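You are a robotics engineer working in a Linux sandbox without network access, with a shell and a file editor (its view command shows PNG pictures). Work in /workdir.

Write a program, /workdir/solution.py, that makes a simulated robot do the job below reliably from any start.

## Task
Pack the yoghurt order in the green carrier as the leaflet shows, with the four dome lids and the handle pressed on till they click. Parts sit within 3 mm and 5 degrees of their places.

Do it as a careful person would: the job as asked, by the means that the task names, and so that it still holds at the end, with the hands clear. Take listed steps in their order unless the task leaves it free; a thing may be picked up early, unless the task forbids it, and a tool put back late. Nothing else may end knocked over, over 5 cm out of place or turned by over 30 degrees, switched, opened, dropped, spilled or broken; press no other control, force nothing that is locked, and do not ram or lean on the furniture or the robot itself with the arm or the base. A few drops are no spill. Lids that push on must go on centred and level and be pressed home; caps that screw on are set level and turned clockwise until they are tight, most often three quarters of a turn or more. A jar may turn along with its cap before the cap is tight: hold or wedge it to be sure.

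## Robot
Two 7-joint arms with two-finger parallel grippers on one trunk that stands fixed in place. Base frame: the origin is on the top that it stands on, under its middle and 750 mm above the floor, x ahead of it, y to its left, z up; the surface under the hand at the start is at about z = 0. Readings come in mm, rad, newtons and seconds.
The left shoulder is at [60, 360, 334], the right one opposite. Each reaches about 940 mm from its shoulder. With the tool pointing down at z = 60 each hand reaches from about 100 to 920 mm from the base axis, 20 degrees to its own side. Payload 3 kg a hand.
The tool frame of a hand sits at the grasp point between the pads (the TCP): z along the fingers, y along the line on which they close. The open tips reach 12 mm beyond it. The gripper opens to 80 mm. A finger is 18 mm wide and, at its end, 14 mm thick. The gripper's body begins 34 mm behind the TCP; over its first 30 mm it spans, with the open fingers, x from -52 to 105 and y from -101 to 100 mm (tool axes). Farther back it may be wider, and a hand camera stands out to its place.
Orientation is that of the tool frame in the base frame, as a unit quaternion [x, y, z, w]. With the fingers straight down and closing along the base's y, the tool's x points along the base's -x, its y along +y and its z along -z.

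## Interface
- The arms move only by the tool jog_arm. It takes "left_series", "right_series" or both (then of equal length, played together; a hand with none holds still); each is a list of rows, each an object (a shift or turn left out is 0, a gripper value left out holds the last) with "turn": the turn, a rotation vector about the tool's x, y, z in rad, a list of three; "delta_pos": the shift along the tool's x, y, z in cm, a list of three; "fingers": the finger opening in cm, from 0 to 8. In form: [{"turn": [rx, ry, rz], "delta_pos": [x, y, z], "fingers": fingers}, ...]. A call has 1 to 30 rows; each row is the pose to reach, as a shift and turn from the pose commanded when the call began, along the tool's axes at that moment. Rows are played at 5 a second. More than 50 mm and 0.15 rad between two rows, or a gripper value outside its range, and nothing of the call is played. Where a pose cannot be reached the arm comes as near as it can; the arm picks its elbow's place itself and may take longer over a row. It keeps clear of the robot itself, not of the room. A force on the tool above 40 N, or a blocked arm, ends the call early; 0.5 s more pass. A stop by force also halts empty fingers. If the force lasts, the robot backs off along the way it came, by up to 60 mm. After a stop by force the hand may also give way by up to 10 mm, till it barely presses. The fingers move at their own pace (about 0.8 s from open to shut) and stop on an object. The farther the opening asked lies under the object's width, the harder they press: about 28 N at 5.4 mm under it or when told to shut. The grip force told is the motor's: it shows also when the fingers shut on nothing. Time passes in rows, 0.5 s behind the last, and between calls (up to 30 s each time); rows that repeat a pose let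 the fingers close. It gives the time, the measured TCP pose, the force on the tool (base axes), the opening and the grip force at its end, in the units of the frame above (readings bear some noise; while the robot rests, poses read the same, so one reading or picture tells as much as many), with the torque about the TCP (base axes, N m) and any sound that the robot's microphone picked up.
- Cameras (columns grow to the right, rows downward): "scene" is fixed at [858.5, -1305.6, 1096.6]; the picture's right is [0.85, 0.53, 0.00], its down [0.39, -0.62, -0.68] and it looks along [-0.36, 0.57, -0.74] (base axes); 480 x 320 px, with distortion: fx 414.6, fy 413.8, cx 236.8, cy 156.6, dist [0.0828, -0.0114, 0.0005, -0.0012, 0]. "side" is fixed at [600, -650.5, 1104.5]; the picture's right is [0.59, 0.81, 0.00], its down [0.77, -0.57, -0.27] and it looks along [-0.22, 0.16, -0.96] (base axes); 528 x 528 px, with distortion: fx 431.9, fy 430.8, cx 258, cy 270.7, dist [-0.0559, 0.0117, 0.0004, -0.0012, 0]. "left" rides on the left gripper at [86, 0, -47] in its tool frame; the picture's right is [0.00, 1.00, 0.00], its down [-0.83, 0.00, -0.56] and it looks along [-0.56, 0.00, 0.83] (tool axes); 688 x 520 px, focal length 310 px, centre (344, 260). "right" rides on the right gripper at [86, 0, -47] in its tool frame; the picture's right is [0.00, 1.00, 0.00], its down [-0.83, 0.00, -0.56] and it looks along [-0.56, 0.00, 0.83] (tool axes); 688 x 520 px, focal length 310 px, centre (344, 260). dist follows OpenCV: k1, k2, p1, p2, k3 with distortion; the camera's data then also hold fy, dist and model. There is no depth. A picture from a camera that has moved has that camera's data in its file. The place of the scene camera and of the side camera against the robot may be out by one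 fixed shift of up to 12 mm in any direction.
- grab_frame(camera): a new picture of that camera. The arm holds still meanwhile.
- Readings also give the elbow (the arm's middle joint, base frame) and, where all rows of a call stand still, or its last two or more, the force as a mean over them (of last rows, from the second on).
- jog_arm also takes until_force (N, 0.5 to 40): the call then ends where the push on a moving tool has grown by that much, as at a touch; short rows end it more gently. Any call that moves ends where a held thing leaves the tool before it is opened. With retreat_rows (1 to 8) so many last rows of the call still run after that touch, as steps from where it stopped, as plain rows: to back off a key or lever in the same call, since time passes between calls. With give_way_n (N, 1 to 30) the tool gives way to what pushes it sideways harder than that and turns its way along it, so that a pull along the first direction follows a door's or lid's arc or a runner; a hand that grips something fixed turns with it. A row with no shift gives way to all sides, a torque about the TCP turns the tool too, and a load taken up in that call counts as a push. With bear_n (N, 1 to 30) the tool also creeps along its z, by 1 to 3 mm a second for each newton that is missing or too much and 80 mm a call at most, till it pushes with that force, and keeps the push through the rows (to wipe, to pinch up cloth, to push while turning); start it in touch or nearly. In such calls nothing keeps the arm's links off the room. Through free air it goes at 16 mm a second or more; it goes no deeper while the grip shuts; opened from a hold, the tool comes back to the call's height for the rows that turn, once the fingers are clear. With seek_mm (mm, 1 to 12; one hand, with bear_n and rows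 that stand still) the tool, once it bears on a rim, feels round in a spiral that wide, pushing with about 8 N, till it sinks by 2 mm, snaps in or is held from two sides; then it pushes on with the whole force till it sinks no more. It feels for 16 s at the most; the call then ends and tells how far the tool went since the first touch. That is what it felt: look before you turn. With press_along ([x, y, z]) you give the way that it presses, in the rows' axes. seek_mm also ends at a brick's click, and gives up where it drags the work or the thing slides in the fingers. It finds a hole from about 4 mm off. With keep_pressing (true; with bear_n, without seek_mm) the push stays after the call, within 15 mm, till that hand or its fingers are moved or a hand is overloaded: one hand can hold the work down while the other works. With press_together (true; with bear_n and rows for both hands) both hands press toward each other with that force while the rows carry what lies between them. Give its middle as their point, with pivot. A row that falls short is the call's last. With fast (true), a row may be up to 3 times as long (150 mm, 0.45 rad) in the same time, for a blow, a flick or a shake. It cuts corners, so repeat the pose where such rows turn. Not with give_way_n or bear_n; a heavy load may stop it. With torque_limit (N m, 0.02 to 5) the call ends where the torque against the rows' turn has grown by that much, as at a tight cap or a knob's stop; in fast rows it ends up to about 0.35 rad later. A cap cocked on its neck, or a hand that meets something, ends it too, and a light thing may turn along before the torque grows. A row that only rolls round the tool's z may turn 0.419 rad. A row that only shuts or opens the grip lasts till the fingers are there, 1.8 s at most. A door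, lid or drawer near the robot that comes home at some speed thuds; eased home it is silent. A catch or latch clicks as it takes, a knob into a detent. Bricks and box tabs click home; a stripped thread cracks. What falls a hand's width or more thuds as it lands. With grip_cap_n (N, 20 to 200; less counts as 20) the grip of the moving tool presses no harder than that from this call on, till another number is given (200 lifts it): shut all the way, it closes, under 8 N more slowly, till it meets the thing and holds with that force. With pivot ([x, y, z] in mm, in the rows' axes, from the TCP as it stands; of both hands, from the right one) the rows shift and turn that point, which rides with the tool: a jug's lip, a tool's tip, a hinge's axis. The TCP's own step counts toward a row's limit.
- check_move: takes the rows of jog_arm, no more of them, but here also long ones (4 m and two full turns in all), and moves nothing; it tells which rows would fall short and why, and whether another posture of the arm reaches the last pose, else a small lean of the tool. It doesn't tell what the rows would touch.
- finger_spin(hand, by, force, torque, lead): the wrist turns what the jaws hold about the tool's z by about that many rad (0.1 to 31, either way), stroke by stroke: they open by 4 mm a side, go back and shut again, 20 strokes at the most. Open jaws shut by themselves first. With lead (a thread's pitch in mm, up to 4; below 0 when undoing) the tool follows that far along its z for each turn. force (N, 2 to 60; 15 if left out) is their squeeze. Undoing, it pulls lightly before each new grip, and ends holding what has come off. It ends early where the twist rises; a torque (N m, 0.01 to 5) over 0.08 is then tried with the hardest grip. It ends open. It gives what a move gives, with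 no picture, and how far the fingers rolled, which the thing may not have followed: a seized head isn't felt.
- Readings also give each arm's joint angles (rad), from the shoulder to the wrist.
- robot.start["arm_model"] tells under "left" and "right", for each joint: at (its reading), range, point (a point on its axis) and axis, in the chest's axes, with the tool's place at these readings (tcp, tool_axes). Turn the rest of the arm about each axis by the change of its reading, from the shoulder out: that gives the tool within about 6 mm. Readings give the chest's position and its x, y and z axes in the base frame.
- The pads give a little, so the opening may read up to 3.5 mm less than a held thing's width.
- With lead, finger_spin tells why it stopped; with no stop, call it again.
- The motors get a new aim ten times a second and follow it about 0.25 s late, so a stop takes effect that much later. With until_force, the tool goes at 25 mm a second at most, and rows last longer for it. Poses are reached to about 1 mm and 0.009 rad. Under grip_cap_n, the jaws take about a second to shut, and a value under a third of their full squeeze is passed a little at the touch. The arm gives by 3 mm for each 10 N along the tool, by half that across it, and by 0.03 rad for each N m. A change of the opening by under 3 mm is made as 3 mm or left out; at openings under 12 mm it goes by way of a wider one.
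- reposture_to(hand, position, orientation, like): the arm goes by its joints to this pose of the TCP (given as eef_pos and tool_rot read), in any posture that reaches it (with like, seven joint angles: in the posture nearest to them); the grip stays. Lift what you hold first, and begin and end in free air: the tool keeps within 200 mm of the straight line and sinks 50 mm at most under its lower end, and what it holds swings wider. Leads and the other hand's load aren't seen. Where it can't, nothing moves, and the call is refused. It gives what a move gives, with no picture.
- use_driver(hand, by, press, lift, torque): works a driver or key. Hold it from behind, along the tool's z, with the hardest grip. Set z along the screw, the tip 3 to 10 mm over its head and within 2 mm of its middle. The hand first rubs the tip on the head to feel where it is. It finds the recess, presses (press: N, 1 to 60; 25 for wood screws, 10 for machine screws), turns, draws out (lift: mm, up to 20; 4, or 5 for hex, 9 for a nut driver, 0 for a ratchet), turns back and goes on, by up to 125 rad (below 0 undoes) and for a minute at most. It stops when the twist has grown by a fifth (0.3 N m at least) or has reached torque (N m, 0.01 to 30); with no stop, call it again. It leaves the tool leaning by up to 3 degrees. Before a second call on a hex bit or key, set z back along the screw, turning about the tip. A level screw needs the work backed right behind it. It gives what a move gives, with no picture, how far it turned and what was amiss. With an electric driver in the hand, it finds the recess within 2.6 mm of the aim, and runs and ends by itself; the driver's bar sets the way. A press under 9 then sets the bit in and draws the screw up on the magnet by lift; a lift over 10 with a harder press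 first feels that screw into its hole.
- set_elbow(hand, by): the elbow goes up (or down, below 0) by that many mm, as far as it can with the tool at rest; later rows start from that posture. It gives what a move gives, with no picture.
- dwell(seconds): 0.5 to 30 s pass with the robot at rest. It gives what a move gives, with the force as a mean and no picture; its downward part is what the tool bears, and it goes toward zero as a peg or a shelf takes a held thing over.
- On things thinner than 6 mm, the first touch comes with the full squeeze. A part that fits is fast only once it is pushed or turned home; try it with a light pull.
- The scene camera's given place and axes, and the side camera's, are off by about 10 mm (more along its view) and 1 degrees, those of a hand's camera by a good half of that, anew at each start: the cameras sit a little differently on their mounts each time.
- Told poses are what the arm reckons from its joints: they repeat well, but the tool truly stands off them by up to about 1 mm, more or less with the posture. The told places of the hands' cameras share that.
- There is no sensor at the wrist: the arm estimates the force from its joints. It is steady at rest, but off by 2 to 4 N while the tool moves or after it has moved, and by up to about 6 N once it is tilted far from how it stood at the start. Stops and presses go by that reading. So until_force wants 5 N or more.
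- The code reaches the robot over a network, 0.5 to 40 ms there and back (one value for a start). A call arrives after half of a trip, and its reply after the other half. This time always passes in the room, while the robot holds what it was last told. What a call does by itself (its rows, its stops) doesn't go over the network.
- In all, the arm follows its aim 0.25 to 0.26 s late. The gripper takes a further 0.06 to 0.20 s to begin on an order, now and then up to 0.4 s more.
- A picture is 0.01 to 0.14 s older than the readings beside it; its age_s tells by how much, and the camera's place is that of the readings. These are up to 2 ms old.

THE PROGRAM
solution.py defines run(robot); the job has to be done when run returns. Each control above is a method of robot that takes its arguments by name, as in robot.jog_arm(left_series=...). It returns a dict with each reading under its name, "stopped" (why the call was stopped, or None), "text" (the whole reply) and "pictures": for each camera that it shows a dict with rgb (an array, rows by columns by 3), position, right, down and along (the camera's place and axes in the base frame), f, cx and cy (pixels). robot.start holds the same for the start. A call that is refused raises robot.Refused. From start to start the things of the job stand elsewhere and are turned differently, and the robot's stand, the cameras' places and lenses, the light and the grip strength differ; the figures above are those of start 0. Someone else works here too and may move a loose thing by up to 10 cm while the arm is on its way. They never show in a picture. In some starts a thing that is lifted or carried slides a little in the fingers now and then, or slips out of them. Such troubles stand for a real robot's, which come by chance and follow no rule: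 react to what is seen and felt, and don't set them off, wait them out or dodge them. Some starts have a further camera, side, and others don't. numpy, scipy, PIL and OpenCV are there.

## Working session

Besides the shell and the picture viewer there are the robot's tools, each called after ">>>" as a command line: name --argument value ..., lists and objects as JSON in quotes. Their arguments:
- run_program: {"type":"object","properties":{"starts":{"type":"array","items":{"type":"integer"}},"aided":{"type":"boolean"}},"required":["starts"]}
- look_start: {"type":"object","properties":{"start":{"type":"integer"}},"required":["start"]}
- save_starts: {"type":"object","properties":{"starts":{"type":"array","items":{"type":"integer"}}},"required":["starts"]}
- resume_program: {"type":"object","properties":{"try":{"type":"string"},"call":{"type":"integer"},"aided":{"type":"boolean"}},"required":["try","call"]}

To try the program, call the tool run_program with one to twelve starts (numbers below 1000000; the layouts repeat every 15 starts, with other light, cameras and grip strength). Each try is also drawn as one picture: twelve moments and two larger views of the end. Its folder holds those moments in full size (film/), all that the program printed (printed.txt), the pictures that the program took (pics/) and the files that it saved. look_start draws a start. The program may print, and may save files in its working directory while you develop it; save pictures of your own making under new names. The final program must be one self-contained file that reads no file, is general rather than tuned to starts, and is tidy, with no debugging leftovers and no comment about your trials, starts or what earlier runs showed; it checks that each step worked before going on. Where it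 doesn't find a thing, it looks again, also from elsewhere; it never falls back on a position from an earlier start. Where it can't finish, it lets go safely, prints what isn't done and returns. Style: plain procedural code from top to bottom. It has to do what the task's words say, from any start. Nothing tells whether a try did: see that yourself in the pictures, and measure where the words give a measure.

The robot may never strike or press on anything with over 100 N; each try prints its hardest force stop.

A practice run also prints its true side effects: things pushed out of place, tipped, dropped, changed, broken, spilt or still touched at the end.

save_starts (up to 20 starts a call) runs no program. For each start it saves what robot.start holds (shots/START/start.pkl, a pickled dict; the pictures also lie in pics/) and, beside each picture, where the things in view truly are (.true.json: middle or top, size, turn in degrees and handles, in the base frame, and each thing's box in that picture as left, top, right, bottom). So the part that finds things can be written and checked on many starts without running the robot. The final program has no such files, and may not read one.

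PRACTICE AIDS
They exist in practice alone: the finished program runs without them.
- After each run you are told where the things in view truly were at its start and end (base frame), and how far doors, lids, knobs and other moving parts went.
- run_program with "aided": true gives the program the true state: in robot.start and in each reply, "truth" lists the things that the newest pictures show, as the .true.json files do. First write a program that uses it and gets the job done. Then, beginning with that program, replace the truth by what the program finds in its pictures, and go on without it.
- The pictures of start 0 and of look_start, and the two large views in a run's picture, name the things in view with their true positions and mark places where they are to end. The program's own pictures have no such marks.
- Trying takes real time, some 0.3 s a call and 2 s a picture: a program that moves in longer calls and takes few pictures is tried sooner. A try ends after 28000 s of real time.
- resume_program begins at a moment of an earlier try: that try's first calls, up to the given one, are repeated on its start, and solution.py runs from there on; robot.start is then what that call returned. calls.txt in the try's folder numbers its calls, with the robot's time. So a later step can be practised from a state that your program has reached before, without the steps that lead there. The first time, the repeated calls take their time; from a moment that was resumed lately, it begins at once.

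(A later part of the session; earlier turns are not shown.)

>>> run_program --starts '[200,201,202,203,204,205,206,207,208,209,210,211]' --aided true

```text
start 200: the program ran to its end; ended at 761 s after 441 calls; force stops 0; side effects: none; picture: runs/031_start200/film.png
truly, at the start (base frame, mm): pot carrier middle [370.0, -500.0, 25.0], turned 90.0 degrees; yoghurt pot middle [233.0, -564.0, 38.0], turned -69.0 degrees; granola tub middle [420.0, -300.0, 19.0], turned 90.0 degrees; birch spoon middle [320.0, -285.0, 62.0], turned 90.0 degrees; yoghurt pot middle [288.0, -821.0, 38.0], turned 101.0 degrees; berry tub middle [494.0, -245.0, 19.0], turned 170.0 degrees; birch spoon middle [320.0, -235.0, 62.0], turned 90.0 degrees; yoghurt pot middle [534.0, -500.0, 38.0], turned 71.0 degrees; granola tub middle [508.0, -56.0, 17.0], turned 148.0 degrees; birch spoon middle [320.0, -185.0, 62.0], turned 90.0 degrees; yoghurt pot middle [376.0, -779.0, 38.0], turned 85.0 degrees; berry tub middle [520.0, -402.0, 19.0], turned -43.0 degrees; birch spoon middle [320.0, -135.0, 62.0], turned 90.0 degrees; honey portion middle [390.0, -69.0, 31.0], turned -67.0 degrees; honey portion middle [501.0, -143.0, 31.0], turned 178.0 degrees; dome lid middle [515.0, -657.0, 20.0], turned -62.0 degrees
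truly, at the end (base frame, mm): pot carrier middle [370.0, -500.0, 25.0], turned 90.0 degrees; yoghurt pot middle [415.0, -545.0, 42.0], turned -63.0 degrees; granola tub middle [325.0, -545.0, 75.0], turned 51.0 degrees; birch spoon middle [424.0, -601.0, 64.0], turned 90.0 degrees; yoghurt pot middle [415.0, -455.0, 42.0], turned 143.0 degrees; berry tub middle [414.0, -546.0, 75.0], turned 109.0 degrees; birch spoon middle [425.0, -398.0, 64.0], turned 89.0 degrees; yoghurt pot middle [325.0, -455.0, 42.0], turned 23.0 degrees; granola tub middle [415.0, -455.0, 75.0], turned 84.0 degrees; birch spoon middle [315.0, -601.0, 64.0], turned 90.0 degrees; yoghurt pot middle [325.0, -545.0, 42.0], turned 94.0 degrees; berry tub middle [325.0, -455.0, 75.0], turned -56.0 degrees; birch spoon middle [313.0, -399.0, 64.0], turned 90.0 degrees; honey portion middle [370.0, -601.0, 43.0], turned -171.0 degrees; honey portion middle [370.0, -399.0, 43.0], turned 157.0 degrees; dome lid middle [325.0, -455.0, 80.0], turned -49.0 degrees
The order is packed.
t 761 real 1355 views 146 elbow 11

start 201: the program ran to its end; ended at 767 s after 460 calls; force stops 0; side effects: none; picture: runs/031_start201/film.png
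truly, at the start (base frame, mm): pot carrier middle [447.0, -455.0, 25.0], turned -4.0 degrees; yoghurt pot middle [273.0, -812.0, 38.0], turned -109.0 degrees; granola tub middle [564.0, -216.0, 16.0], turned -106.0 degrees; birch spoon middle [308.0, -288.0, 62.0], turned 91.0 degrees; yoghurt pot middle [255.0, -529.0, 38.0], turned -88.0 degrees; berry tub middle [564.0, -308.0, 16.0], turned 120.0 degrees; birch spoon middle [307.0, -238.0, 62.0], turned 91.0 degrees; yoghurt pot middle [373.0, -610.0, 38.0], turned -135.0 degrees; granola tub middle [385.0, -210.0, 19.0], turned -126.0 degrees; birch spoon middle [307.0, -188.0, 62.0], turned 91.0 degrees; yoghurt pot middle [377.0, -714.0, 38.0], turned -48.0 degrees; berry tub middle [552.0, -53.0, 16.0], turned -72.0 degrees; birch spoon middle [307.0, -138.0, 62.0], turned 91.0 degrees; honey portion middle [374.0, -78.0, 31.0], turned -172.0 degrees; honey portion middle [467.0, -143.0, 31.0], turned 94.0 degrees; dome lid middle [487.0, -638.0, 20.0], turned 99.0 degrees
truly, at the end (base frame, mm): pot carrier middle [448.0, -455.0, 25.0], turned -4.0 degrees; yoghurt pot middle [400.0, -496.0, 42.0], turned -85.0 degrees; granola tub middle [406.0, -408.0, 75.0], turned -135.0 degrees; birch spoon middle [344.0, -503.0, 64.0], turned -3.0 degrees; yoghurt pot middle [490.0, -502.0, 42.0], turned -69.0 degrees; berry tub middle [497.0, -413.0, 75.0], turned 175.0 degrees; birch spoon middle [546.0, -515.0, 64.0], turned -4.0 degrees; yoghurt pot middle [497.0, -413.0, 42.0], turned -124.0 degrees; granola tub middle [491.0, -502.0, 75.0], turned -166.0 degrees; birch spoon middle [552.0, -407.0, 64.0], turned -5.0 degrees; yoghurt pot middle [406.0, -408.0, 42.0], turned -42.0 degrees; berry tub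 middle [400.0, -497.0, 75.0], turned -122.0 degrees; birch spoon middle [351.0, -394.0, 64.0], turned -4.0 degrees; honey portion middle [549.0, -462.0, 43.0], turned 110.0 degrees; honey portion middle [347.0, -449.0, 43.0], turned -120.0 degrees; dome lid middle [400.0, -496.0, 80.0], turned -130.0 degrees
The order is packed.
t 767 real 1326 views 153 elbow -6

start 202: the program ran to its end; ended at 725 s after 419 calls; force stops 0; side effects: none; picture: runs/031_start202/film.png
truly, at the start (base frame, mm): pot carrier middle [360.0, -453.0, 25.0], turned 92.0 degrees; yoghurt pot middle [231.0, -620.0, 38.0], turned -75.0 degrees; granola tub middle [421.0, -36.0, 19.0], turned 67.0 degrees; birch spoon middle [303.0, -240.0, 62.0], turned 92.0 degrees; yoghurt pot middle [317.0, -795.0, 38.0], turned -98.0 degrees; berry tub middle [524.0, -281.0, 19.0], turned -55.0 degrees; birch spoon middle [302.0, -190.0, 62.0], turned 92.0 degrees; yoghurt pot middle [359.0, -684.0, 38.0], turned -5.0 degrees; granola tub middle [454.0, -129.0, 19.0], turned 89.0 degrees; birch spoon middle [300.0, -140.0, 62.0], turned 92.0 degrees; yoghurt pot middle [509.0, -527.0, 38.0], turned -12.0 degrees; berry tub middle [498.0, -413.0, 19.0], turned -103.0 degrees; birch spoon middle [299.0, -90.0, 62.0], turned 92.0 degrees; honey portion middle [585.0, -122.0, 17.0], turned 93.0 degrees; honey portion middle [512.0, -41.0, 31.0], turned -162.0 degrees; dome lid middle [527.0, -634.0, 20.0], turned -167.0 degrees
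truly, at the end (base frame, mm): pot carrier middle [359.0, -453.0, 25.0], turned 92.0 degrees; yoghurt pot middle [407.0, -497.0, 42.0], turned -76.0 degrees; granola tub middle [402.0, -407.0, 75.0], turned 17.0 degrees; birch spoon middle [306.0, -556.0, 64.0], turned 92.0 degrees; yoghurt pot middle [402.0, -407.0, 42.0], turned -59.0 degrees; berry tub middle [407.0, -497.0, 75.0], turned -86.0 degrees; birch spoon middle [302.0, -354.0, 64.0], turned 92.0 degrees; yoghurt pot middle [316.0, -500.0, 42.0], turned 14.0 degrees; granola tub middle [316.0, -500.0, 75.0], turned 26.0 degrees; birch spoon middle [418.0, -552.0, 64.0], turned 92.0 degrees; yoghurt pot middle [313.0, -409.0, 42.0], turned -12.0 degrees; berry tub middle [312.0, -409.0, 75.0], turned -112.0 degrees; birch spoon middle [413.0, -350.0, 64.0], turned 92.0 degrees; honey portion middle [362.0, -553.0, 43.0], turned -96.0 degrees; honey portion middle [356.0, -352.0, 43.0], turned -27.0 degrees; dome lid middle [402.0, -407.0, 80.0], turned -144.0 degrees
The order is packed.
t 724 real 1284 views 137 elbow -19

start 203: the program ran to its end; ended at 816 s after 444 calls; force stops 0; side effects: none; picture: runs/031_start203/film.png
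truly, at the start (base frame, mm): pot carrier middle [308.0, -452.0, 25.0], turned 90.0 degrees; yoghurt pot middle [175.0, -676.0, 38.0], turned -43.0 degrees; granola tub middle [500.0, -165.0, 19.0], turned 173.0 degrees; birch spoon middle [258.0, -237.0, 62.0], turned 90.0 degrees; yoghurt pot middle [250.0, -880.0, 38.0], turned -115.0 degrees; berry tub middle [507.0, -395.0, 18.0], turned 138.0 degrees; birch spoon middle [257.0, -187.0, 62.0], turned 90.0 degrees; yoghurt pot middle [367.0, -625.0, 38.0], turned -179.0 degrees; granola tub middle [372.0, -272.0, 19.0], turned -114.0 degrees; birch spoon middle [257.0, -137.0, 62.0], turned 90.0 degrees; yoghurt pot middle [302.0, -790.0, 38.0], turned -7.0 degrees; berry tub middle [332.0, -54.0, 19.0], turned -142.0 degrees; birch spoon middle [257.0, -87.0, 62.0], turned 90.0 degrees; honey portion middle [467.0, -58.0, 31.0], turned 73.0 degrees; honey portion middle [483.0, -317.0, 31.0], turned -159.0 degrees; dome lid middle [443.0, -744.0, 20.0], turned 46.0 degrees
truly, at the end (base frame, mm): pot carrier middle [311.0, -452.0, 25.0], turned 90.0 degrees; yoghurt pot middle [356.0, -408.0, 42.0], turned -12.0 degrees; granola tub middle [266.0, -497.0, 75.0], turned 136.0 degrees; birch spoon middle [255.0, -351.0, 64.0], turned 90.0 degrees; yoghurt pot middle [266.0, -497.0, 42.0], turned -145.0 degrees; berry tub middle [357.0, -497.0, 75.0], turned 120.0 degrees; birch spoon middle [367.0, -554.0, 64.0], turned 88.0 degrees; yoghurt pot middle [357.0, -497.0, 42.0], turned -145.0 degrees; granola tub middle [356.0, -408.0, 75.0], turned 172.0 degrees; birch spoon middle [366.0, -351.0, 64.0], turned 91.0 degrees; yoghurt pot middle [266.0, -408.0, 42.0], turned -21.0 degrees; berry tub middle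 [265.0, -408.0, 75.0], turned 157.0 degrees; birch spoon middle [256.0, -554.0, 64.0], turned -90.0 degrees; honey portion middle [311.0, -553.0, 43.0], turned -43.0 degrees; honey portion middle [312.0, -352.0, 43.0], turned -179.0 degrees; dome lid middle [266.0, -497.0, 80.0], turned 61.0 degrees
The order is packed.
t 816 real 1380 views 146 elbow -62

start 204: the program ran to its end; ended at 832 s after 469 calls; force stops 0; side effects: none; picture: runs/031_start204/film.png
truly, at the start (base frame, mm): pot carrier middle [320.0, -450.0, 25.0], turned 90.0 degrees; yoghurt pot middle [230.0, -650.0, 38.0], turned 90.0 degrees; granola tub middle [473.0, -384.0, 19.0], turned 130.0 degrees; birch spoon middle [270.0, -235.0, 62.0], turned 90.0 degrees; yoghurt pot middle [145.0, -733.0, 34.0], turned -90.0 degrees; berry tub middle [489.0, -216.0, 19.0], turned -25.0 degrees; birch spoon middle [270.0, -185.0, 62.0], turned 90.0 degrees; yoghurt pot middle [370.0, -684.0, 38.0], turned -15.0 degrees; granola tub middle [363.0, -216.0, 19.0], turned 15.0 degrees; birch spoon middle [270.0, -135.0, 62.0], turned 90.0 degrees; yoghurt pot middle [332.0, -765.0, 38.0], turned 96.0 degrees; berry tub middle [528.0, -96.0, 16.0], turned -76.0 degrees; birch spoon middle [270.0, -85.0, 62.0], turned 90.0 degrees; honey portion middle [415.0, -36.0, 31.0], turned 59.0 degrees; honey portion middle [472.0, -17.0, 31.0], turned 2.0 degrees; dome lid middle [527.0, -561.0, 17.0], turned 36.0 degrees
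truly, at the end (base frame, mm): pot carrier middle [320.0, -450.0, 25.0], turned 90.0 degrees; yoghurt pot middle [365.0, -406.0, 42.0], turned 144.0 degrees; granola tub middle [274.0, -495.0, 75.0], turned 101.0 degrees; birch spoon middle [265.0, -350.0, 64.0], turned 90.0 degrees; yoghurt pot middle [365.0, -495.0, 42.0], turned -139.0 degrees; berry tub middle [364.0, -495.0, 75.0], turned -58.0 degrees; birch spoon middle [375.0, -551.0, 64.0], turned 90.0 degrees; yoghurt pot middle [276.0, -406.0, 42.0], turned -47.0 degrees; granola tub middle [365.0, -406.0, 75.0], turned -35.0 degrees; birch spoon middle [375.0, -349.0, 64.0], turned 90.0 degrees; yoghurt pot middle [274.0, -496.0, 42.0], turned 117.0 degrees; berry tub middle [276.0, -406.0, 75.0], turned -113.0 degrees; birch spoon middle [264.0, -552.0, 64.0], turned -90.0 degrees; honey portion middle [320.0, -349.0, 43.0], turned 22.0 degrees; honey portion middle [320.0, -552.0, 43.0], turned -126.0 degrees; dome lid middle [276.0, -406.0, 80.0], turned 20.0 degrees
The order is packed.
t 832 real 1400 views 155 elbow -27

start 205: the program ran to its end; ended at 786 s after 454 calls; force stops 0; side effects: none; picture: runs/031_start205/film.png
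truly, at the start (base frame, mm): pot carrier middle [395.0, -460.0, 25.0], turned 170.0 degrees; yoghurt pot middle [172.0, -652.0, 38.0], turned 107.0 degrees; granola tub middle [331.0, -257.0, 19.0], turned 60.0 degrees; birch spoon middle [259.0, -243.0, 62.0], turned 90.0 degrees; yoghurt pot middle [193.0, -557.0, 38.0], turned 83.0 degrees; berry tub middle [437.0, -278.0, 19.0], turned -172.0 degrees; birch spoon middle [259.0, -193.0, 62.0], turned 90.0 degrees; yoghurt pot middle [361.0, -644.0, 38.0], turned -22.0 degrees; granola tub middle [372.0, -109.0, 19.0], turned -169.0 degrees; birch spoon middle [258.0, -143.0, 62.0], turned 90.0 degrees; yoghurt pot middle [370.0, -752.0, 38.0], turned 98.0 degrees; berry tub middle [512.0, -10.0, 16.0], turned 43.0 degrees; birch spoon middle [258.0, -93.0, 62.0], turned 90.0 degrees; honey portion middle [547.0, -227.0, 17.0], turned 90.0 degrees; honey portion middle [418.0, 20.0, 17.0], turned 6.0 degrees; dome lid middle [484.0, -653.0, 20.0], turned -4.0 degrees
truly, at the end (base frame, mm): pot carrier middle [394.0, -460.0, 25.0], turned 170.0 degrees; yoghurt pot middle [447.0, -424.0, 42.0], turned 169.0 degrees; granola tub middle [432.0, -512.0, 75.0], turned 8.0 degrees; birch spoon middle [285.0, -496.0, 64.0], turned -10.0 degrees; yoghurt pot middle [431.0, -513.0, 42.0], turned 111.0 degrees; berry tub middle [447.0, -424.0, 75.0], turned -175.0 degrees; birch spoon middle [483.0, -534.0, 64.0], turned -10.0 degrees; yoghurt pot middle [343.0, -496.0, 42.0], turned 34.0 degrees; granola tub middle [359.0, -408.0, 75.0], turned 140.0 degrees; birch spoon middle [503.0, -426.0, 64.0], turned -10.0 degrees; yoghurt pot middle [359.0, -408.0, 42.0], turned 67.0 degrees; berry tub middle [342.0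, -496.0, 75.0], turned -12.0 degrees; birch spoon middle [306.0, -388.0, 64.0], turned -10.0 degrees; honey portion middle [295.0, -442.0, 43.0], turned -107.0 degrees; honey portion middle [493.0, -478.0, 43.0], turned 148.0 degrees; dome lid middle [447.0, -424.0, 80.0], turned 15.0 degrees
The order is packed.
t 786 real 1353 views 148 elbow 2

start 206: the program ran to its end; ended at 722 s after 421 calls; force stops 0; side effects: none; picture: runs/031_start206/film.png
truly, at the start (base frame, mm): pot carrier middle [362.0, -483.0, 25.0], turned 90.0 degrees; yoghurt pot middle [219.0, -460.0, 38.0], turned 24.0 degrees; granola tub middle [413.0, -283.0, 19.0], turned 90.0 degrees; birch spoon middle [314.0, -267.0, 62.0], turned 90.0 degrees; yoghurt pot middle [248.0, -743.0, 38.0], turned -138.0 degrees; berry tub middle [516.0, -351.0, 19.0], turned -35.0 degrees; birch spoon middle [314.0, -217.0, 62.0], turned 90.0 degrees; yoghurt pot middle [363.0, -668.0, 38.0], turned -170.0 degrees; granola tub middle [425.0, -185.0, 19.0], turned 43.0 degrees; birch spoon middle [314.0, -167.0, 62.0], turned 90.0 degrees; yoghurt pot middle [570.0, -723.0, 35.0], turned -27.0 degrees; berry tub middle [506.0, -192.0, 19.0], turned 90.0 degrees; birch spoon middle [315.0, -117.0, 62.0], turned 90.0 degrees; honey portion middle [388.0, -89.0, 31.0], turned -143.0 degrees; honey portion middle [534.0, -127.0, 31.0], turned 68.0 degrees; dome lid middle [546.0, -521.0, 20.0], turned -9.0 degrees
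truly, at the end (base frame, mm): pot carrier middle [362.0, -485.0, 25.0], turned 89.0 degrees; yoghurt pot middle [406.0, -531.0, 42.0], turned 28.0 degrees; granola tub middle [407.0, -441.0, 75.0], turned 52.0 degrees; birch spoon middle [305.0, -586.0, 64.0], turned 89.0 degrees; yoghurt pot middle [407.0, -440.0, 42.0], turned -89.0 degrees; berry tub middle [316.0, -440.0, 75.0], turned -47.0 degrees; birch spoon middle [417.0, -385.0, 64.0], turned 89.0 degrees; yoghurt pot middle [316.0, -529.0, 42.0], turned -160.0 degrees; granola tub middle [316.0, -530.0, 75.0], turned 6.0 degrees; birch spoon middle [417.0, -586.0, 64.0], turned 89.0 degrees; yoghurt pot middle [317.0, -440.0, 42.0], turned -72.0 degrees; berry tub middle [406.0, -531.0, 75.0], turned 39.0 degrees; birch spoon middle [308.0, -383.0, 64.0], turned 89.0 degrees; honey portion middle [364.0, -384.0, 43.0], turned -109.0 degrees; honey portion middle [361.0, -586.0, 43.0], turned -48.0 degrees; dome lid middle [407.0, -440.0, 80.0], turned -77.0 degrees
The order is packed.
t 722 real 1273 views 138 elbow -28

start 207: the program ran to its end; ended at 773 s after 456 calls; force stops 0; side effects: none; picture: runs/031_start207/film.png
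truly, at the start (base frame, mm): pot carrier middle [370.0, -509.0, 25.0], turned 90.0 degrees; yoghurt pot middle [123.0, -515.0, 30.0], turned 93.0 degrees; granola tub middle [550.0, -509.0, 19.0], turned -92.0 degrees; birch spoon middle [319.0, -294.0, 62.0], turned 90.0 degrees; yoghurt pot middle [247.0, -689.0, 38.0], turned 107.0 degrees; berry tub middle [539.0, -326.0, 19.0], turned 138.0 degrees; birch spoon middle [319.0, -244.0, 62.0], turned 90.0 degrees; yoghurt pot middle [414.0, -696.0, 38.0], turned 105.0 degrees; granola tub middle [433.0, -294.0, 19.0], turned 62.0 degrees; birch spoon middle [319.0, -194.0, 62.0], turned 90.0 degrees; yoghurt pot middle [416.0, -799.0, 38.0], turned -36.0 degrees; berry tub middle [563.0, -210.0, 19.0], turned 123.0 degrees; birch spoon middle [319.0, -144.0, 62.0], turned 90.0 degrees; honey portion middle [541.0, -34.0, 17.0], turned 0.0 degrees; honey portion middle [390.0, -109.0, 31.0], turned -25.0 degrees; dome lid middle [513.0, -650.0, 20.0], turned -139.0 degrees
truly, at the end (base frame, mm): pot carrier middle [371.0, -509.0, 25.0], turned 91.0 degrees; yoghurt pot middle [415.0, -553.0, 42.0], turned 60.0 degrees; granola tub middle [416.0, -464.0, 75.0], turned -167.0 degrees; birch spoon middle [426.0, -407.0, 64.0], turned 91.0 degrees; yoghurt pot middle [327.0, -555.0, 42.0], turned 104.0 degrees; berry tub middle [415.0, -553.0, 75.0], turned 140.0 degrees; birch spoon middle [427.0, -610.0, 64.0], turned 91.0 degrees; yoghurt pot middle [415.0, -464.0, 42.0], turned -69.0 degrees; granola tub middle [327.0, -554.0, 75.0], turned 24.0 degrees; birch spoon middle [315.0, -611.0, 64.0], turned 91.0 degrees; yoghurt pot middle [325.0, -465.0, 42.0], turned -100.0 degrees; berry tub middle [325.0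, -465.0, 75.0], turned 83.0 degrees; birch spoon middle [314.0, -409.0, 64.0], turned 90.0 degrees; honey portion middle [372.0, -611.0, 43.0], turned 25.0 degrees; honey portion middle [369.0, -408.0, 43.0], turned -80.0 degrees; dome lid middle [325.0, -465.0, 80.0], turned -129.0 degrees
The order is packed.
t 773 real 1334 views 148 elbow -13

start 208: the program ran to its end; ended at 720 s after 418 calls; force stops 0; side effects: none; picture: runs/031_start208/film.png
truly, at the start (base frame, mm): pot carrier middle [318.0, -455.0, 25.0], turned 90.0 degrees; yoghurt pot middle [193.0, -735.0, 38.0], turned 68.0 degrees; granola tub middle [367.0, -255.0, 19.0], turned 90.0 degrees; birch spoon middle [267.0, -241.0, 62.0], turned 90.0 degrees; yoghurt pot middle [277.0, -852.0, 38.0], turned -96.0 degrees; berry tub middle [505.0, -326.0, 19.0], turned -86.0 degrees; birch spoon middle [267.0, -191.0, 62.0], turned 90.0 degrees; yoghurt pot middle [323.0, -655.0, 38.0], turned 90.0 degrees; granola tub middle [392.0, -6.0, 16.0], turned 41.0 degrees; birch spoon middle [267.0, -141.0, 62.0], turned 90.0 degrees; yoghurt pot middle [342.0, -744.0, 38.0], turned -150.0 degrees; berry tub middle [495.0, -46.0, 19.0], turned -51.0 degrees; birch spoon middle [267.0, -91.0, 62.0], turned 90.0 degrees; honey portion middle [461.0, -242.0, 31.0], turned 18.0 degrees; honey portion middle [312.0, 17.0, 17.0], turned -177.0 degrees; dome lid middle [469.0, -464.0, 20.0], turned -121.0 degrees
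truly, at the end (base frame, mm): pot carrier middle [317.0, -455.0, 25.0], turned 90.0 degrees; yoghurt pot middle [362.0, -499.0, 42.0], turned 116.0 degrees; granola tub middle [363.0, -409.0, 75.0], turned 58.0 degrees; birch spoon middle [262.0, -354.0, 64.0], turned 90.0 degrees; yoghurt pot middle [272.0, -411.0, 42.0], turned -83.0 degrees; berry tub middle [362.0, -499.0, 75.0], turned -102.0 degrees; birch spoon middle [372.0, -556.0, 64.0], turned 90.0 degrees; yoghurt pot middle [363.0, -409.0, 42.0], turned 123.0 degrees; granola tub middle [273.0, -500.0, 75.0], turned -21.0 degrees; birch spoon middle [372.0, -354.0, 64.0], turned 90.0 degrees; yoghurt pot middle [272.0, -500.0, 42.0], turned -126.0 degrees; berry tub middle [272.0, -410.0, 75.0], turned -91.0 degrees; birch spoon middle [262.0, -556.0, 64.0], turned -90.0 degrees; honey portion middle [317.0, -353.0, 43.0], turned 8.0 degrees; honey portion middle [317.0, -555.0, 43.0], turned -128.0 degrees; dome lid middle [272.0, -411.0, 80.0], turned -159.0 degrees
The order is packed.
t 720 real 1317 views 135 elbow -81

start 209: the program ran to its end; ended at 700 s after 418 calls; force stops 0; side effects: none; picture: runs/031_start209/film.png
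truly, at the start (base frame, mm): pot carrier middle [402.0, -442.0, 25.0], turned -70.0 degrees; yoghurt pot middle [181.0, -566.0, 38.0], turned 62.0 degrees; granola tub middle [337.0, -242.0, 19.0], turned 92.0 degrees; birch spoon middle [237.0, -229.0, 62.0], turned 92.0 degrees; yoghurt pot middle [242.0, -751.0, 38.0], turned 11.0 degrees; berry tub middle [455.0, -246.0, 19.0], turned -4.0 degrees; birch spoon middle [236.0, -179.0, 62.0], turned 92.0 degrees; yoghurt pot middle [303.0, -643.0, 38.0], turned 92.0 degrees; granola tub middle [335.0, -150.0, 19.0], turned 92.0 degrees; birch spoon middle [234.0, -129.0, 62.0], turned 92.0 degrees; yoghurt pot middle [355.0, -739.0, 38.0], turned 177.0 degrees; berry tub middle [464.0, -152.0, 19.0], turned 33.0 degrees; birch spoon middle [233.0, -79.0, 62.0], turned 92.0 degrees; honey portion middle [373.0, -11.0, 31.0], turned 175.0 degrees; honey portion middle [354.0, -78.0, 31.0], turned -26.0 degrees; dome lid middle [433.0, -639.0, 20.0], turned 92.0 degrees
truly, at the end (base frame, mm): pot carrier middle [405.0, -441.0, 25.0], turned -70.0 degrees; yoghurt pot middle [464.0, -468.0, 42.0], turned 116.0 degrees; granola tub middle [433.0, -383.0, 75.0], turned 52.0 degrees; birch spoon middle [492.0, -517.0, 64.0], turned 111.0 degrees; yoghurt pot middle [379.0, -498.0, 42.0], turned 44.0 degrees; berry tub middle [346.0, -414.0, 75.0], turned -37.0 degrees; birch spoon middle [390.0, -554.0, 64.0], turned 112.0 degrees; yoghurt pot middle [433.0, -383.0, 42.0], turned 141.0 degrees; granola tub middle [379.0, -499.0, 75.0], turned 19.0 degrees; birch spoon middle [320.0, -364.0, 64.0], turned 110.0 degrees; yoghurt pot middle [347.0, -414.0, 42.0], turned -140.0 degrees; berry tub middle [464.0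, -467.0, 75.0], turned -17.0 degrees; birch spoon middle [423.0, -327.0, 64.0], turned 112.0 degrees; honey portion middle [441.0, -536.0, 43.0], turned 49.0 degrees; honey portion middle [371.0, -346.0, 43.0], turned -36.0 degrees; dome lid middle [347.0, -414.0, 80.0], turned 116.0 degrees
The order is packed.
t 700 real 1222 views 137 elbow -124

start 210: the program ran to its end; ended at 846 s after 507 calls; force stops 0; side effects: none; picture: runs/031_start210/film.png
truly, at the start (base frame, mm): pot carrier middle [363.0, -453.0, 25.0], turned 180.0 degrees; yoghurt pot middle [239.0, -776.0, 38.0], turned -170.0 degrees; granola tub middle [582.0, -78.0, 16.0], turned 133.0 degrees; birch spoon middle [320.0, -285.0, 62.0], turned 90.0 degrees; yoghurt pot middle [251.0, -619.0, 38.0], turned -94.0 degrees; berry tub middle [549.0, -423.0, 19.0], turned 169.0 degrees; birch spoon middle [320.0, -235.0, 62.0], turned 90.0 degrees; yoghurt pot middle [361.0, -673.0, 38.0], turned 96.0 degrees; granola tub middle [421.0, -271.0, 19.0], turned -105.0 degrees; birch spoon middle [320.0, -185.0, 62.0], turned 90.0 degrees; yoghurt pot middle [404.0, -824.0, 38.0], turned -175.0 degrees; berry tub middle [528.0, -175.0, 19.0], turned -81.0 degrees; birch spoon middle [320.0, -135.0, 62.0], turned 90.0 degrees; honey portion middle [454.0, -119.0, 31.0], turned -180.0 degrees; honey portion middle [524.0, -351.0, 31.0], turned -13.0 degrees; dome lid middle [570.0, -689.0, 19.0], turned 67.0 degrees
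truly, at the end (base frame, mm): pot carrier middle [363.0, -453.0, 25.0], turned 180.0 degrees; yoghurt pot middle [408.0, -498.0, 42.0], turned -76.0 degrees; granola tub middle [408.0, -499.0, 75.0], turned 101.0 degrees; birch spoon middle [262.0, -507.0, 64.0], turned 0.0 degrees; yoghurt pot middle [319.0, -498.0, 42.0], turned -69.0 degrees; berry tub middle [318.0, -498.0, 75.0], turned 153.0 degrees; birch spoon middle [464.0, -509.0, 64.0], turned 0.0 degrees; yoghurt pot middle [409.0, -408.0, 42.0], turned 134.0 degrees; granola tub middle [319.0, -407.0, 75.0], turned -125.0 degrees; birch spoon middle [465.0, -397.0, 64.0], turned -1.0 degrees; yoghurt pot middle [319.0, -407.0, 42.0], turned -161.0 degrees; berry tub middle [409.0, -408.0, 75.0], turned -116.0 degrees; birch spoon middle [263.0, -397.0, 64.0], turned 0.0 degrees; honey portion middle [464.0, -454.0, 43.0], turned -44.0 degrees; honey portion middle [262.0, -452.0, 43.0], turned -15.0 degrees; dome lid middle [408.0, -498.0, 80.0], turned 83.0 degrees
The order is packed.
t 846 real 1432 views 167 elbow 2

start 211: the program ran to its end; ended at 690 s after 412 calls; force stops 0; side effects: none; picture: runs/031_start211/film.png
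truly, at the start (base frame, mm): pot carrier middle [361.0, -510.0, 25.0], turned 94.0 degrees; yoghurt pot middle [132.0, -495.0, 30.0], turned -123.0 degrees; granola tub middle [537.0, -374.0, 19.0], turned -107.0 degrees; birch spoon middle [296.0, -299.0, 62.0], turned 94.0 degrees; yoghurt pot middle [243.0, -794.0, 38.0], turned 176.0 degrees; berry tub middle [378.0, -301.0, 19.0], turned -59.0 degrees; birch spoon middle [292.0, -249.0, 62.0], turned 94.0 degrees; yoghurt pot middle [380.0, -709.0, 38.0], turned 94.0 degrees; granola tub middle [373.0, -57.0, 16.0], turned -172.0 degrees; birch spoon middle [289.0, -199.0, 62.0], turned 94.0 degrees; yoghurt pot middle [386.0, -804.0, 38.0], turned 94.0 degrees; berry tub middle [367.0, -134.0, 19.0], turned -80.0 degrees; birch spoon middle [285.0, -149.0, 62.0], turned 94.0 degrees; honey portion middle [403.0, -213.0, 31.0], turned 135.0 degrees; honey portion middle [499.0, -96.0, 31.0], turned 88.0 degrees; dome lid middle [566.0, -503.0, 18.0], turned 105.0 degrees
truly, at the end (base frame, mm): pot carrier middle [361.0, -510.0, 25.0], turned 94.0 degrees; yoghurt pot middle [409.0, -552.0, 42.0], turned -128.0 degrees; granola tub middle [402.0, -462.0, 75.0], turned -129.0 degrees; birch spoon middle [422.0, -607.0, 64.0], turned 94.0 degrees; yoghurt pot middle [402.0, -462.0, 42.0], turned -125.0 degrees; berry tub middle [409.0, -552.0, 75.0], turned -53.0 degrees; birch spoon middle [312.0, -615.0, 64.0], turned 94.0 degrees; yoghurt pot middle [320.0, -559.0, 42.0], turned 97.0 degrees; granola tub middle [320.0, -559.0, 75.0], turned 125.0 degrees; birch spoon middle [408.0, -406.0, 64.0], turned 94.0 degrees; yoghurt pot middle [314.0, -468.0, 42.0], turned 94.0 degrees; berry tub middle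 [314.0, -468.0, 75.0], turned -145.0 degrees; birch spoon middle [298.0, -414.0, 64.0], turned 94.0 degrees; honey portion middle [354.0, -410.0, 43.0], turned 112.0 degrees; honey portion middle [368.0, -611.0, 43.0], turned -39.0 degrees; dome lid middle [402.0, -462.0, 80.0], turned 134.0 degrees
The order is packed.
t 690 real 1205 views 135 elbow 5
```

```bash
cd /workdir; python3 dev/dg.py 31 | cut -c1-150; python3 dev/t76.py '031_*'; grep -h REFUSED runs/031_*/log.txt | cut -c1-330 | head -12
```

```text
== 031_start200
  c74 v30 pot: SLIP pot [533.2 -500.6 100.2] 47.80
  c74 v30 pot: ! row 5 (right hand): the held thing left the tool None [-8.7 0.2 15.9]
  c74 v30 pot: LOST 47.80 0.10 [533.2 -500.6 100.2]
  c86 v35 pot: PLAN pot (45, 45) [532.3 -500.2 38. ] 0.29 cost 2.67 lean 30.00 w 54 drop 0 True
== 031_start201
  c102 v42 pot: held 0.10 0.50 78 [-3.9 -0. 2.4] [0.1 -1.1 0. ] 53.60 19.70 err [-1.4 1.5 1.9] tilt 0
  c174 v65 berry: held 0.15 0.29 53 [-0.4 0.5 -0.7] [-0.5 -0.2 -0. ] 52.90 18.50 err [-0.8 1.7 -1.1] tilt 15
  c176 v66 berry: held 0.09 0.20 54 [-0.3 0. -0.3] [0.1 0.5 0. ] 52.90 18.40 err [0.2 0.9 -0.8] tilt 5
  c178 v67 berry: held 0.11 0.25 54 [0.3 0.6 -1.1] [-0.6 1.2 0. ] 52.90 18.80 err [0.5 1.8 0.1] tilt 5
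  c196 v73 berry: held 0.25 0.29 49 [0.3 -0. -0.2] [-0.2 -0.1 -0. ] 49.70 17.50 err [-0.2 -0.5 0.6] tilt 1
  c201 v74 berry: confirm 0.38 102 [-1.4 3.3 1.4] 1.85 err [1. -2.4 1.2] tilt 0
  c234 v85 lid: SLIP lid [472.9 -756. 82.4] 34.60
  c234 v85 lid: ! row 5 (right hand): the held thing left the tool None [-2.5 0.2 9.9]
  c234 v85 lid: LOST 34.60 0.00 [472.9 -756. 82.4]
  c247 v90 lid: PLAN lid (45, -45) [357.9 -816.6 21.2] 0.32 cost 1.69 lean 10.00 w 58 drop 0 True
  c381 v128 spoon: confirm 0.29 88 [-0. -0.1 0.2] 0.47 err [-0.1 -0.4 0.2] tilt 1
  c401 v134 spoon: confirm 0.50 128 [-0.6 -1.8 2.3] 0.87 err [-0.4 0.8 2.3] tilt 0
== 031_start202
  c53 v21 pot: see 0.02 133 [1.5 0.3 -0.2] 2.97
  c61 v24 pot: gone pot [508.4 -527.2 38.9] 0.06
  c65 v26 pot: PLAN pot (45, 45) [490.1 -502.5 38.5] 1.19 cost 2.83 lean 30.00 w 54 drop 0 True
  c166 v60 granola: held 0.20 0.51 81 [-1.9 -0.1 5. ] [0.3 -0. 0.1] 49.30 18.80 err [0.5 -0.2 -0.6] tilt 2
  c378 v124 spoon: confirm 0.60 88 [0.5 3.3 0.1] 2.08 err [-3.3 0.1 -0.1] tilt 2
== 031_start203
  c94 v36 pot: SLIP pot [249.5 -881.4 119.1] 49.40
  c94 v36 pot: ! row 5 (right hand): the held thing left the tool None [-0.3 -0.7 -0.4]
  c94 v36 pot: LOST 49.40 0.00 [249.5 -881.4 119.1]
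  c107 v41 pot: PLAN pot (-45, 45) [278.2 -868.1 38.3] 1.34 cost 3.22 lean 30.00 w 54 drop 0 True
  c347 v115 spoon: PLAN spoon (101, 55) [258.4 -237.4 62.3] 0.33 cost 11.15 lean 40.00 w 23 drop 16 True
  c384 v127 spoon: confirm 0.43 78 [-0.3 2.5 0.2] 0.47 err [-1.7 -1.1 -0.1] tilt 0
== 031_start204
  c131 v50 pot: PLAN pot (-45, -45) [144.8 -733. 35. ] 51.26 cost 9.33 lean -40.00 w 54 drop 0 False
  c146 v54 pot: ! row 7 FORCE None [9.7 -0.4 -9.4]
  c146 v54 pot: set aside [344.1 -732.7 35.5] 83.93
  c154 v57 pot: PLAN pot (-45, -45) [343.9 -733.2 37.7] 82.49 cost 4.00 lean 50.00 w 54 drop 0 True
  c158 v58 pot: see 0.54 110 [-0.7 0.5 -3.6] 82.15 err [-0.8 0.3 1.1] tilt 82
  c373 v124 spoon: PLAN spoon (101, 55) [270.1 -234.6 63.2] 0.29 cost 10.06 lean 40.00 w 23 drop 16 True
  c410 v136 spoon: confirm 0.52 78 [0.2 -2.4 -0.7] 0.24 err [2.3 -0. -0.6] tilt 0
== 031_start205
  c80 v31 pot: see 0.04 134 [0.3 -1. 0.6] 1.06
  c88 v34 pot: gone pot [363. -642.6 37.6] 0.04
  c92 v36 pot: PLAN pot (45, 45) [304.9 -568.1 38. ] 0.83 cost 2.62 lean 20.00 w 54 drop 0 True
  c123 v47 pot: held 0.19 0.65 101 [0.2 -0.4 -3.4] [0.6 0.7 0.2] 53.60 20.60 err [-0.6 2.3 2.1] tilt 1
  c285 v96 lid: held 0.15 0.24 132 [-0.2 0.5 0.3] [-0.2 0.8 0. ] 51.10 18.50
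  c295 v98 honey: PLAN honey (101, 0) [547.3 -224.8 17.7] 88.51 cost 3.20 lean -40.00 w 33 drop 0 False
  c309 v102 honey: ! row 8 FORCE None [-8.5 0.2 -9.6]
  c309 v102 honey: set aside [407.6 -683.8 31.3] 0.06
  c317 v105 honey: PLAN honey (101, 0) [406.9 -681.9 27.7] 0.23 cost 7.58 lean 30.00 w 33 drop 21 True
  c320 v106 honey: see 0.70 136 [-0.2 -0. 4.6] 0.10 err [1.7 1.1 1.3] tilt 0
  c374 v123 spoon: PLAN spoon (101, 55) [258.7 -241.6 64.1] 0.60 cost 10.85 lean 40.00 w 23 drop 16 True
  c435 v143 handle: see 0.29 82 [-0.2 0. 0. ] 0.67
  c447 v146 handle: ! row 10 FORCE None [7.1 -0.3 -14.6]
== 031_start206
  c70 v29 pot: inserted 3.21 [-0.4, 1.5, 1.6] 56.70
  c82 v33 pot: held 0.29 0.58 119 [1.4 0.3 -4. ] [-0.5 1.1 -0.2] 53.60 19.30 err [-0.6 1.2 1. ] tilt 1
  c106 v41 pot: ! None None [0.7 0.1 -2.6] [-0.2 0.2 -0.1 2.7 0. 0.4 0. ]
  c108 v41 pot: ! None None [-0.9 0.2 2.6] [-0.2 -0.1 -0.1 2.7 0. 0.7 0. ]
  c128 v47 pot: inserted 3.30 [0.8, 0.1, 2.3] 57.70
  c149 v54 berry: confirm 0.50 117 [0.2 -0.1 2.4] 5.95 err [-1.6 0.6 2.6] tilt 0
  c211 v75 berry: confirm 0.45 104 [1.4 2.4 2.1] 2.61 err [-1.5 2.2 2.1] tilt 0
== 031_start207
  c76 v28 pot: SLIP pot [413.7 -695.2 117.7] 40.40
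  c76 v28 pot: ! row 5 (right hand): the held thing left the tool None [0.3 1. -0.1]
  c76 v28 pot: LOST 40.40 0.10 [413.7 -695.2 117.7]
  c89 v33 pot: PLAN pot (-45, 45) [247.7 -689. 39.4] 0.44 cost 2.20 lean 10.00 w 54 drop 0 True
  c126 v45 pot: PLAN pot (-45, -45) [123.6 -515.2 30.4] 0.65 cost 10.95 lean 60.00 w 54 drop 8 True
  c134 v47 pot: SLIP pot [122.4 -515.4 104.3] 37.60
  c134 v47 pot: ! row 5 (right hand): the held thing left the tool None [-3.9 -0.4 3. ]
  c134 v47 pot: LOST 37.60 0.00 [122.4 -515.4 104.3]
  c147 v52 pot: no plan pot
  c153 v55 pot: PLAN pot (-45, -45) [126.6 -509.8 29.4] 1.60 cost 8.46 lean 60.00 w 54 drop 8 True
  c238 v83 berry: held 0.23 0.24 74 [-0.1 -0. 0. ] [0.2 -0.1 0. ] 49.60 18.10 err [-0.2 -1.1 -0.2] tilt 2
  c240 v84 berry: held 0.20 0.22 73 [0.7 -0. -0.5] [0. 0.2 0. ] 49.60 17.70 err [-0.3 -0.6 0. ] tilt 2
  c240 v84 berry: carrier 0.41 70 [-0.2 -0.2 -0.1]
  c245 v85 berry: confirm 0.38 98 [2.4 0.5 1.3] 0.99 err [0.2 1.1 1.4] tilt 0
  c292 v98 lid: held 0.13 0.17 139 [-0.1 -0.3 0.1] [0.1 1. -0. ] 51.20 16.30
  c311 v103 lid: held 0.16 0.28 142 [-1.2 -0. -0.6] [0.8 1.1 0.3] 52.00 17.40
  c313 v104 lid: held 0.12 0.24 143 [-1.1 -0.1 -0.5] [0.5 1. 0.1] 52.00 17.00
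  c339 v111 honey: carrier 0.39 73 [0.3 -0.1 0.2]
  c353 v116 honey: carrier 0.40 91 [1.3 -0.3 0.1]
  c370 v121 spoon: carrier 0.39 35 [0.2 0.2 0.5]
  c372 v122 spoon: carrier 0.35 38 [0.1 0.1 0.1]
  c377 v123 spoon: carrier 0.34 26 [0.1 -0.1 -0.1]
  c389 v127 spoon: carrier 0.41 121 [-0.6 -0.6 -0.5]
  c391 v128 spoon: carrier 0.41 91 [-0.1 -0.2 -0.2]
  c429 v140 spoon: carrier 0.41 105 [0.2 0. 0.2]
  c446 v145 handle: carrier 0.39 72 [-0.1 -0.2 -0.2]
  c448 v146 handle: carrier 0.39 65 [0.1 0.1 -0. ]
== 031_start208
  c257 v86 lid: held 0.28 0.29 120 [-0.1 0.1 0.2] [-0.1 -0.1 0.4] 51.10 18.70
  c316 v103 honey: carrier 0.36 129 [0. -0.3 0.2]
  c321 v104 spoon: PLAN spoon (101, 55) [266.9 -239.5 63.4] 0.50 cost 11.48 lean 40.00 w 23 drop 16 True
== 031_start209
  c60 v23 pot: see 0.68 142 [-0.8 0.4 3.8] 0.10 err [-0.6 -1.2 2.2] tilt 0
  c131 v46 berry: confirm 0.58 103 [1.5 2.3 1.2] 1.01 err [0.3 0.1 2.8] tilt 0
  c228 v76 lid: see 0.08 156 [-0.9 -0.5 -1. ] 1.29
  c236 v79 lid: gone lid [468.7 -836.2 21.9] 0.14
  c240 v81 lid: PLAN lid (45, -45) [341.8 -853.9 22.1] 1.41 cost 1.44 lean -0.00 w 58 drop 0 True
  c300 v98 honey: see 0.69 125 [-0.5 -1.1 3.6] 0.70 err [2. 1.1 0.4] tilt 0
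  c319 v104 spoon: rack 0.82 39 [0.2 -0.1 3. ]
  c390 v127 spoon: no plan handle
  c399 v131 handle: rack 0.88 61 [-2.7 0.4 -0.2]
== 031_start210
  c195 v71 granola: held 0.25 0.27 77 [-1.3 -0.3 1. ] [-0.4 -1.6 0. ] 49.70 17.90 err [1.5 -1.7 -0.5] tilt 1
  c277 v92 honey: PLAN honey (-101, 0) [523.8 -352.6 31.9] 0.65 cost 10.62 lean 30.00 w 33 drop 17 True
  c291 v97 honey: carrier 0.37 67 [-0.2 -0.5 -0.2]
  c304 v100 honey: SLIP honey [455.3 -119.7 108.1] 27.20
  c304 v100 honey: ! row 6 (right hand): the held thing left the tool None [-0.3 -0.1 -0.6]
  c304 v100 honey: LOST 27.20 0.00 [455.3 -119.7 108.1]
  c316 v105 honey: PLAN honey (101, 0) [495.7 -127.8 25.4] 90.26 cost 5.26 lean 60.00 w 33 drop 0 True
  c331 v110 honey: inserted 19.15 [-0.7, 4.5, 0.1] 32.50
  c335 v111 honey: inserted 19.09 [-0.5, 3.5, 0.3] 32.60
  c349 v116 honey: inserted 18.29 [-1.2, 4.2, 0.0] 32.50
  c353 v117 honey: inserted 18.50 [-0.7, 4.1, 0.8] 32.60
  c367 v122 honey: inserted 18.05 [0.1, 3.9, 0.7] 32.60
  c371 v123 honey: inserted 18.00 [-1.0, 2.3, 1.9] 32.60
  c383 v127 honey: ! row 8 FORCE None [11.1 0.3 -5.8]
  c383 v127 honey: set aside [519.7 -219.6 31. ] 0.33
  c391 v130 honey: PLAN honey (101, 0) [506.2 -219.9 26. ] 2.10 cost 2.23 lean 10.00 w 33 drop 0 True
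  c394 v131 honey: see 0.64 125 [1.4 0. 4.4] 0.35 err [0.6 -0.8 -0.7] tilt 0
  c412 v137 spoon: see 0.27 76 [-0.3 0. 0. ] 1.28 err [-1. -0.9 1.5] tilt 0
  c414 v138 spoon: see 0.25 80 [-0.1 0. 0. ] 1.25 err [-1. -0.5 1.2] tilt 0
  c429 v142 spoon: confirm 0.34 71 [0.7 -3.4 0.6] 1.85 err [-1.2 -2.3 1.1] tilt 0
  c441 v146 spoon: carrier 0.60 128 [2.6 -1. -0.3]
  c497 v164 handle: carrier 0.56 70 [-2.3 0.5 -0.5]
== 031_start211
{'name': 'pot carrier', 'centre': [370.0, -500.0, 25.0], 'size': [250.0, 170.0, 34.0], 'yaw': 90.0, 'tilt': 0, 'foot_top_z': [8.0, 42.0]}
yoghurt pot 48 xy [(np.float64(1.8), '031_start207'), (np.float64(1.6), '031_start202'), (np.float64(1.5), '031_start205')] z 0.0 tilt [0, 0, 0, 0, 0]
granola tub 24 xy [(np.float64(1.6), '031_start201'), (np.float64(1.5), '031_start205'), (np.float64(1.5), '031_start205')] z 0.0 tilt [0, 0, 0, 0, 0]
birch spoon 48 xy [(np.float64(2.8), '031_start207'), (np.float64(2.6), '031_start205'), (np.float64(2.6), '031_start202')] z 0.0 tilt [2, 2, 2, 2, 2]
berry tub 24 xy [(np.float64(2.0), '031_start206'), (np.float64(1.8), '031_start207'), (np.float64(1.6), '031_start209')] z 0.0 tilt [0, 0, 0, 0, 0]
honey portion 24 xy [(np.float64(1.5), '031_start209'), (np.float64(1.4), '031_start203'), (np.float64(1.3), '031_start207')] z 0.0 tilt [0, 0, 0, 0, 0]
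dome lid 12 xy [(np.float64(1.4), '031_start204'), (np.float64(1.1), '031_start206'), (np.float64(1.0), '031_start205')] z 0.0 tilt [0, 0, 0, 0, 0]
```

```bash
cd /workdir; cat dev/lg.sh; W=170 sh dev/lg.sh 31 210 316 340; cat dev/t61.py; python3 dev/t61.py 31:210,107 31:210,108 31:210,109 31:210,110
```

```text
# lg.sh run start [from to] : log without views
sed -n "${3:-1},${4:-\$}p" /workdir/runs/$(printf %03d $1)_start$2/log.txt | awk '/   view /{v=v" "$NF;next}{if(v!=""){n=split(v,a," ");printf "[v%s%s] ",a[1],(n>1?"-"a[n]:"");v=""};print}' | sed 's/ *stopped in row//; s/(right hand): the force on the tool changed by as much as was asked; the commanded pose now *l*/FORCE/; s/np.float64//g; s/  */ /g; s/\[ /[/g' | cut -c1-${W:-170}
[v89] 458.7 c263 see 0.37 156 [-0. 0.3 1.1] 14.20 err [-1.5 -0.9 1.4] tilt 14
 462.3 c265 gripped 52.90 18.20
 464.1 c266 lifted 51.40 17.30
[v90] 464.1 c267 held 0.22 0.34 128 [-0.7 0.3 0. ] [0.5 0.1 0.2] 51.40 17.30 err [-1.4 -1.2 0.7] tilt 14 
 464.1 c267 in hand err [-1.4 -1.2 0.7] tilt 14
 464.1 c267 bring ((0.4), 0, array([-0.4, -0.2, -0. , 2.8, 0. , 0.6, -0.1]))
[v91] 467.1 c269 held 0.36 0.41 128 [0.2 0.2 -0.1] [0.2 0.3 0. ] 51.40 18.00 err [-1.1 -0.6 0.2] tilt 1 
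 467.1 c269 in hand err [-1.1 -0.6 0.2] tilt 1
 467.1 c269 carrier 0.60 103 [-0.1 -0.1 -0.5]
 467.1 c269 below 0.42 94 [0. -0.2 0.2] [-1.7 0.5]
[v92] 470.8 c271 held 0.18 0.41 130 [0.8 -0.1 0.4] [-0.4 -0.7 -0. ] 58.50 22.60 err [-2.1 -0.3 1.4] tilt 1 
 470.8 c271 in hand err [-2.1 -0.3 1.4] tilt 1
 470.8 c271 carrier 0.62 67 [0.2 0.1 0.1]
 470.8 c271 below 0.35 43 [0.2 -0.5 -0.1] [-1.7 0.4]
 474.3 c273 inserted 3.30 [0.0, 0.3, -1.4] 59.00
 477.4 c274 ! 13 FORCE snap [-0.4 0.3 -14.2] 
 477.4 c274 pressed 22 0.20 [0.4, 0.8, 1.4] 59.00
 482.9 c277 PLAN honey (-101, 0) [523.8 -352.6 31.9] 0.65 cost 10.62 lean 30.00 w 33 drop 17 True
[v93] 510.7 c280 see 0.63 136 [0.2 0.7 0.2] 0.38 err [-0.1 -0.9 1.1] tilt 0
exec(open('dev/off.py').read())
ims=[]
for a in sys.argv[1:]:
    run,n=a.split(',');w,v,T=rv(run,int(n));im=draw(w,v,[],1);cv2.putText(im,a,(4,20),0,.7,(255,255,0),2);ims.append(im)
sheet(ims,2)
```

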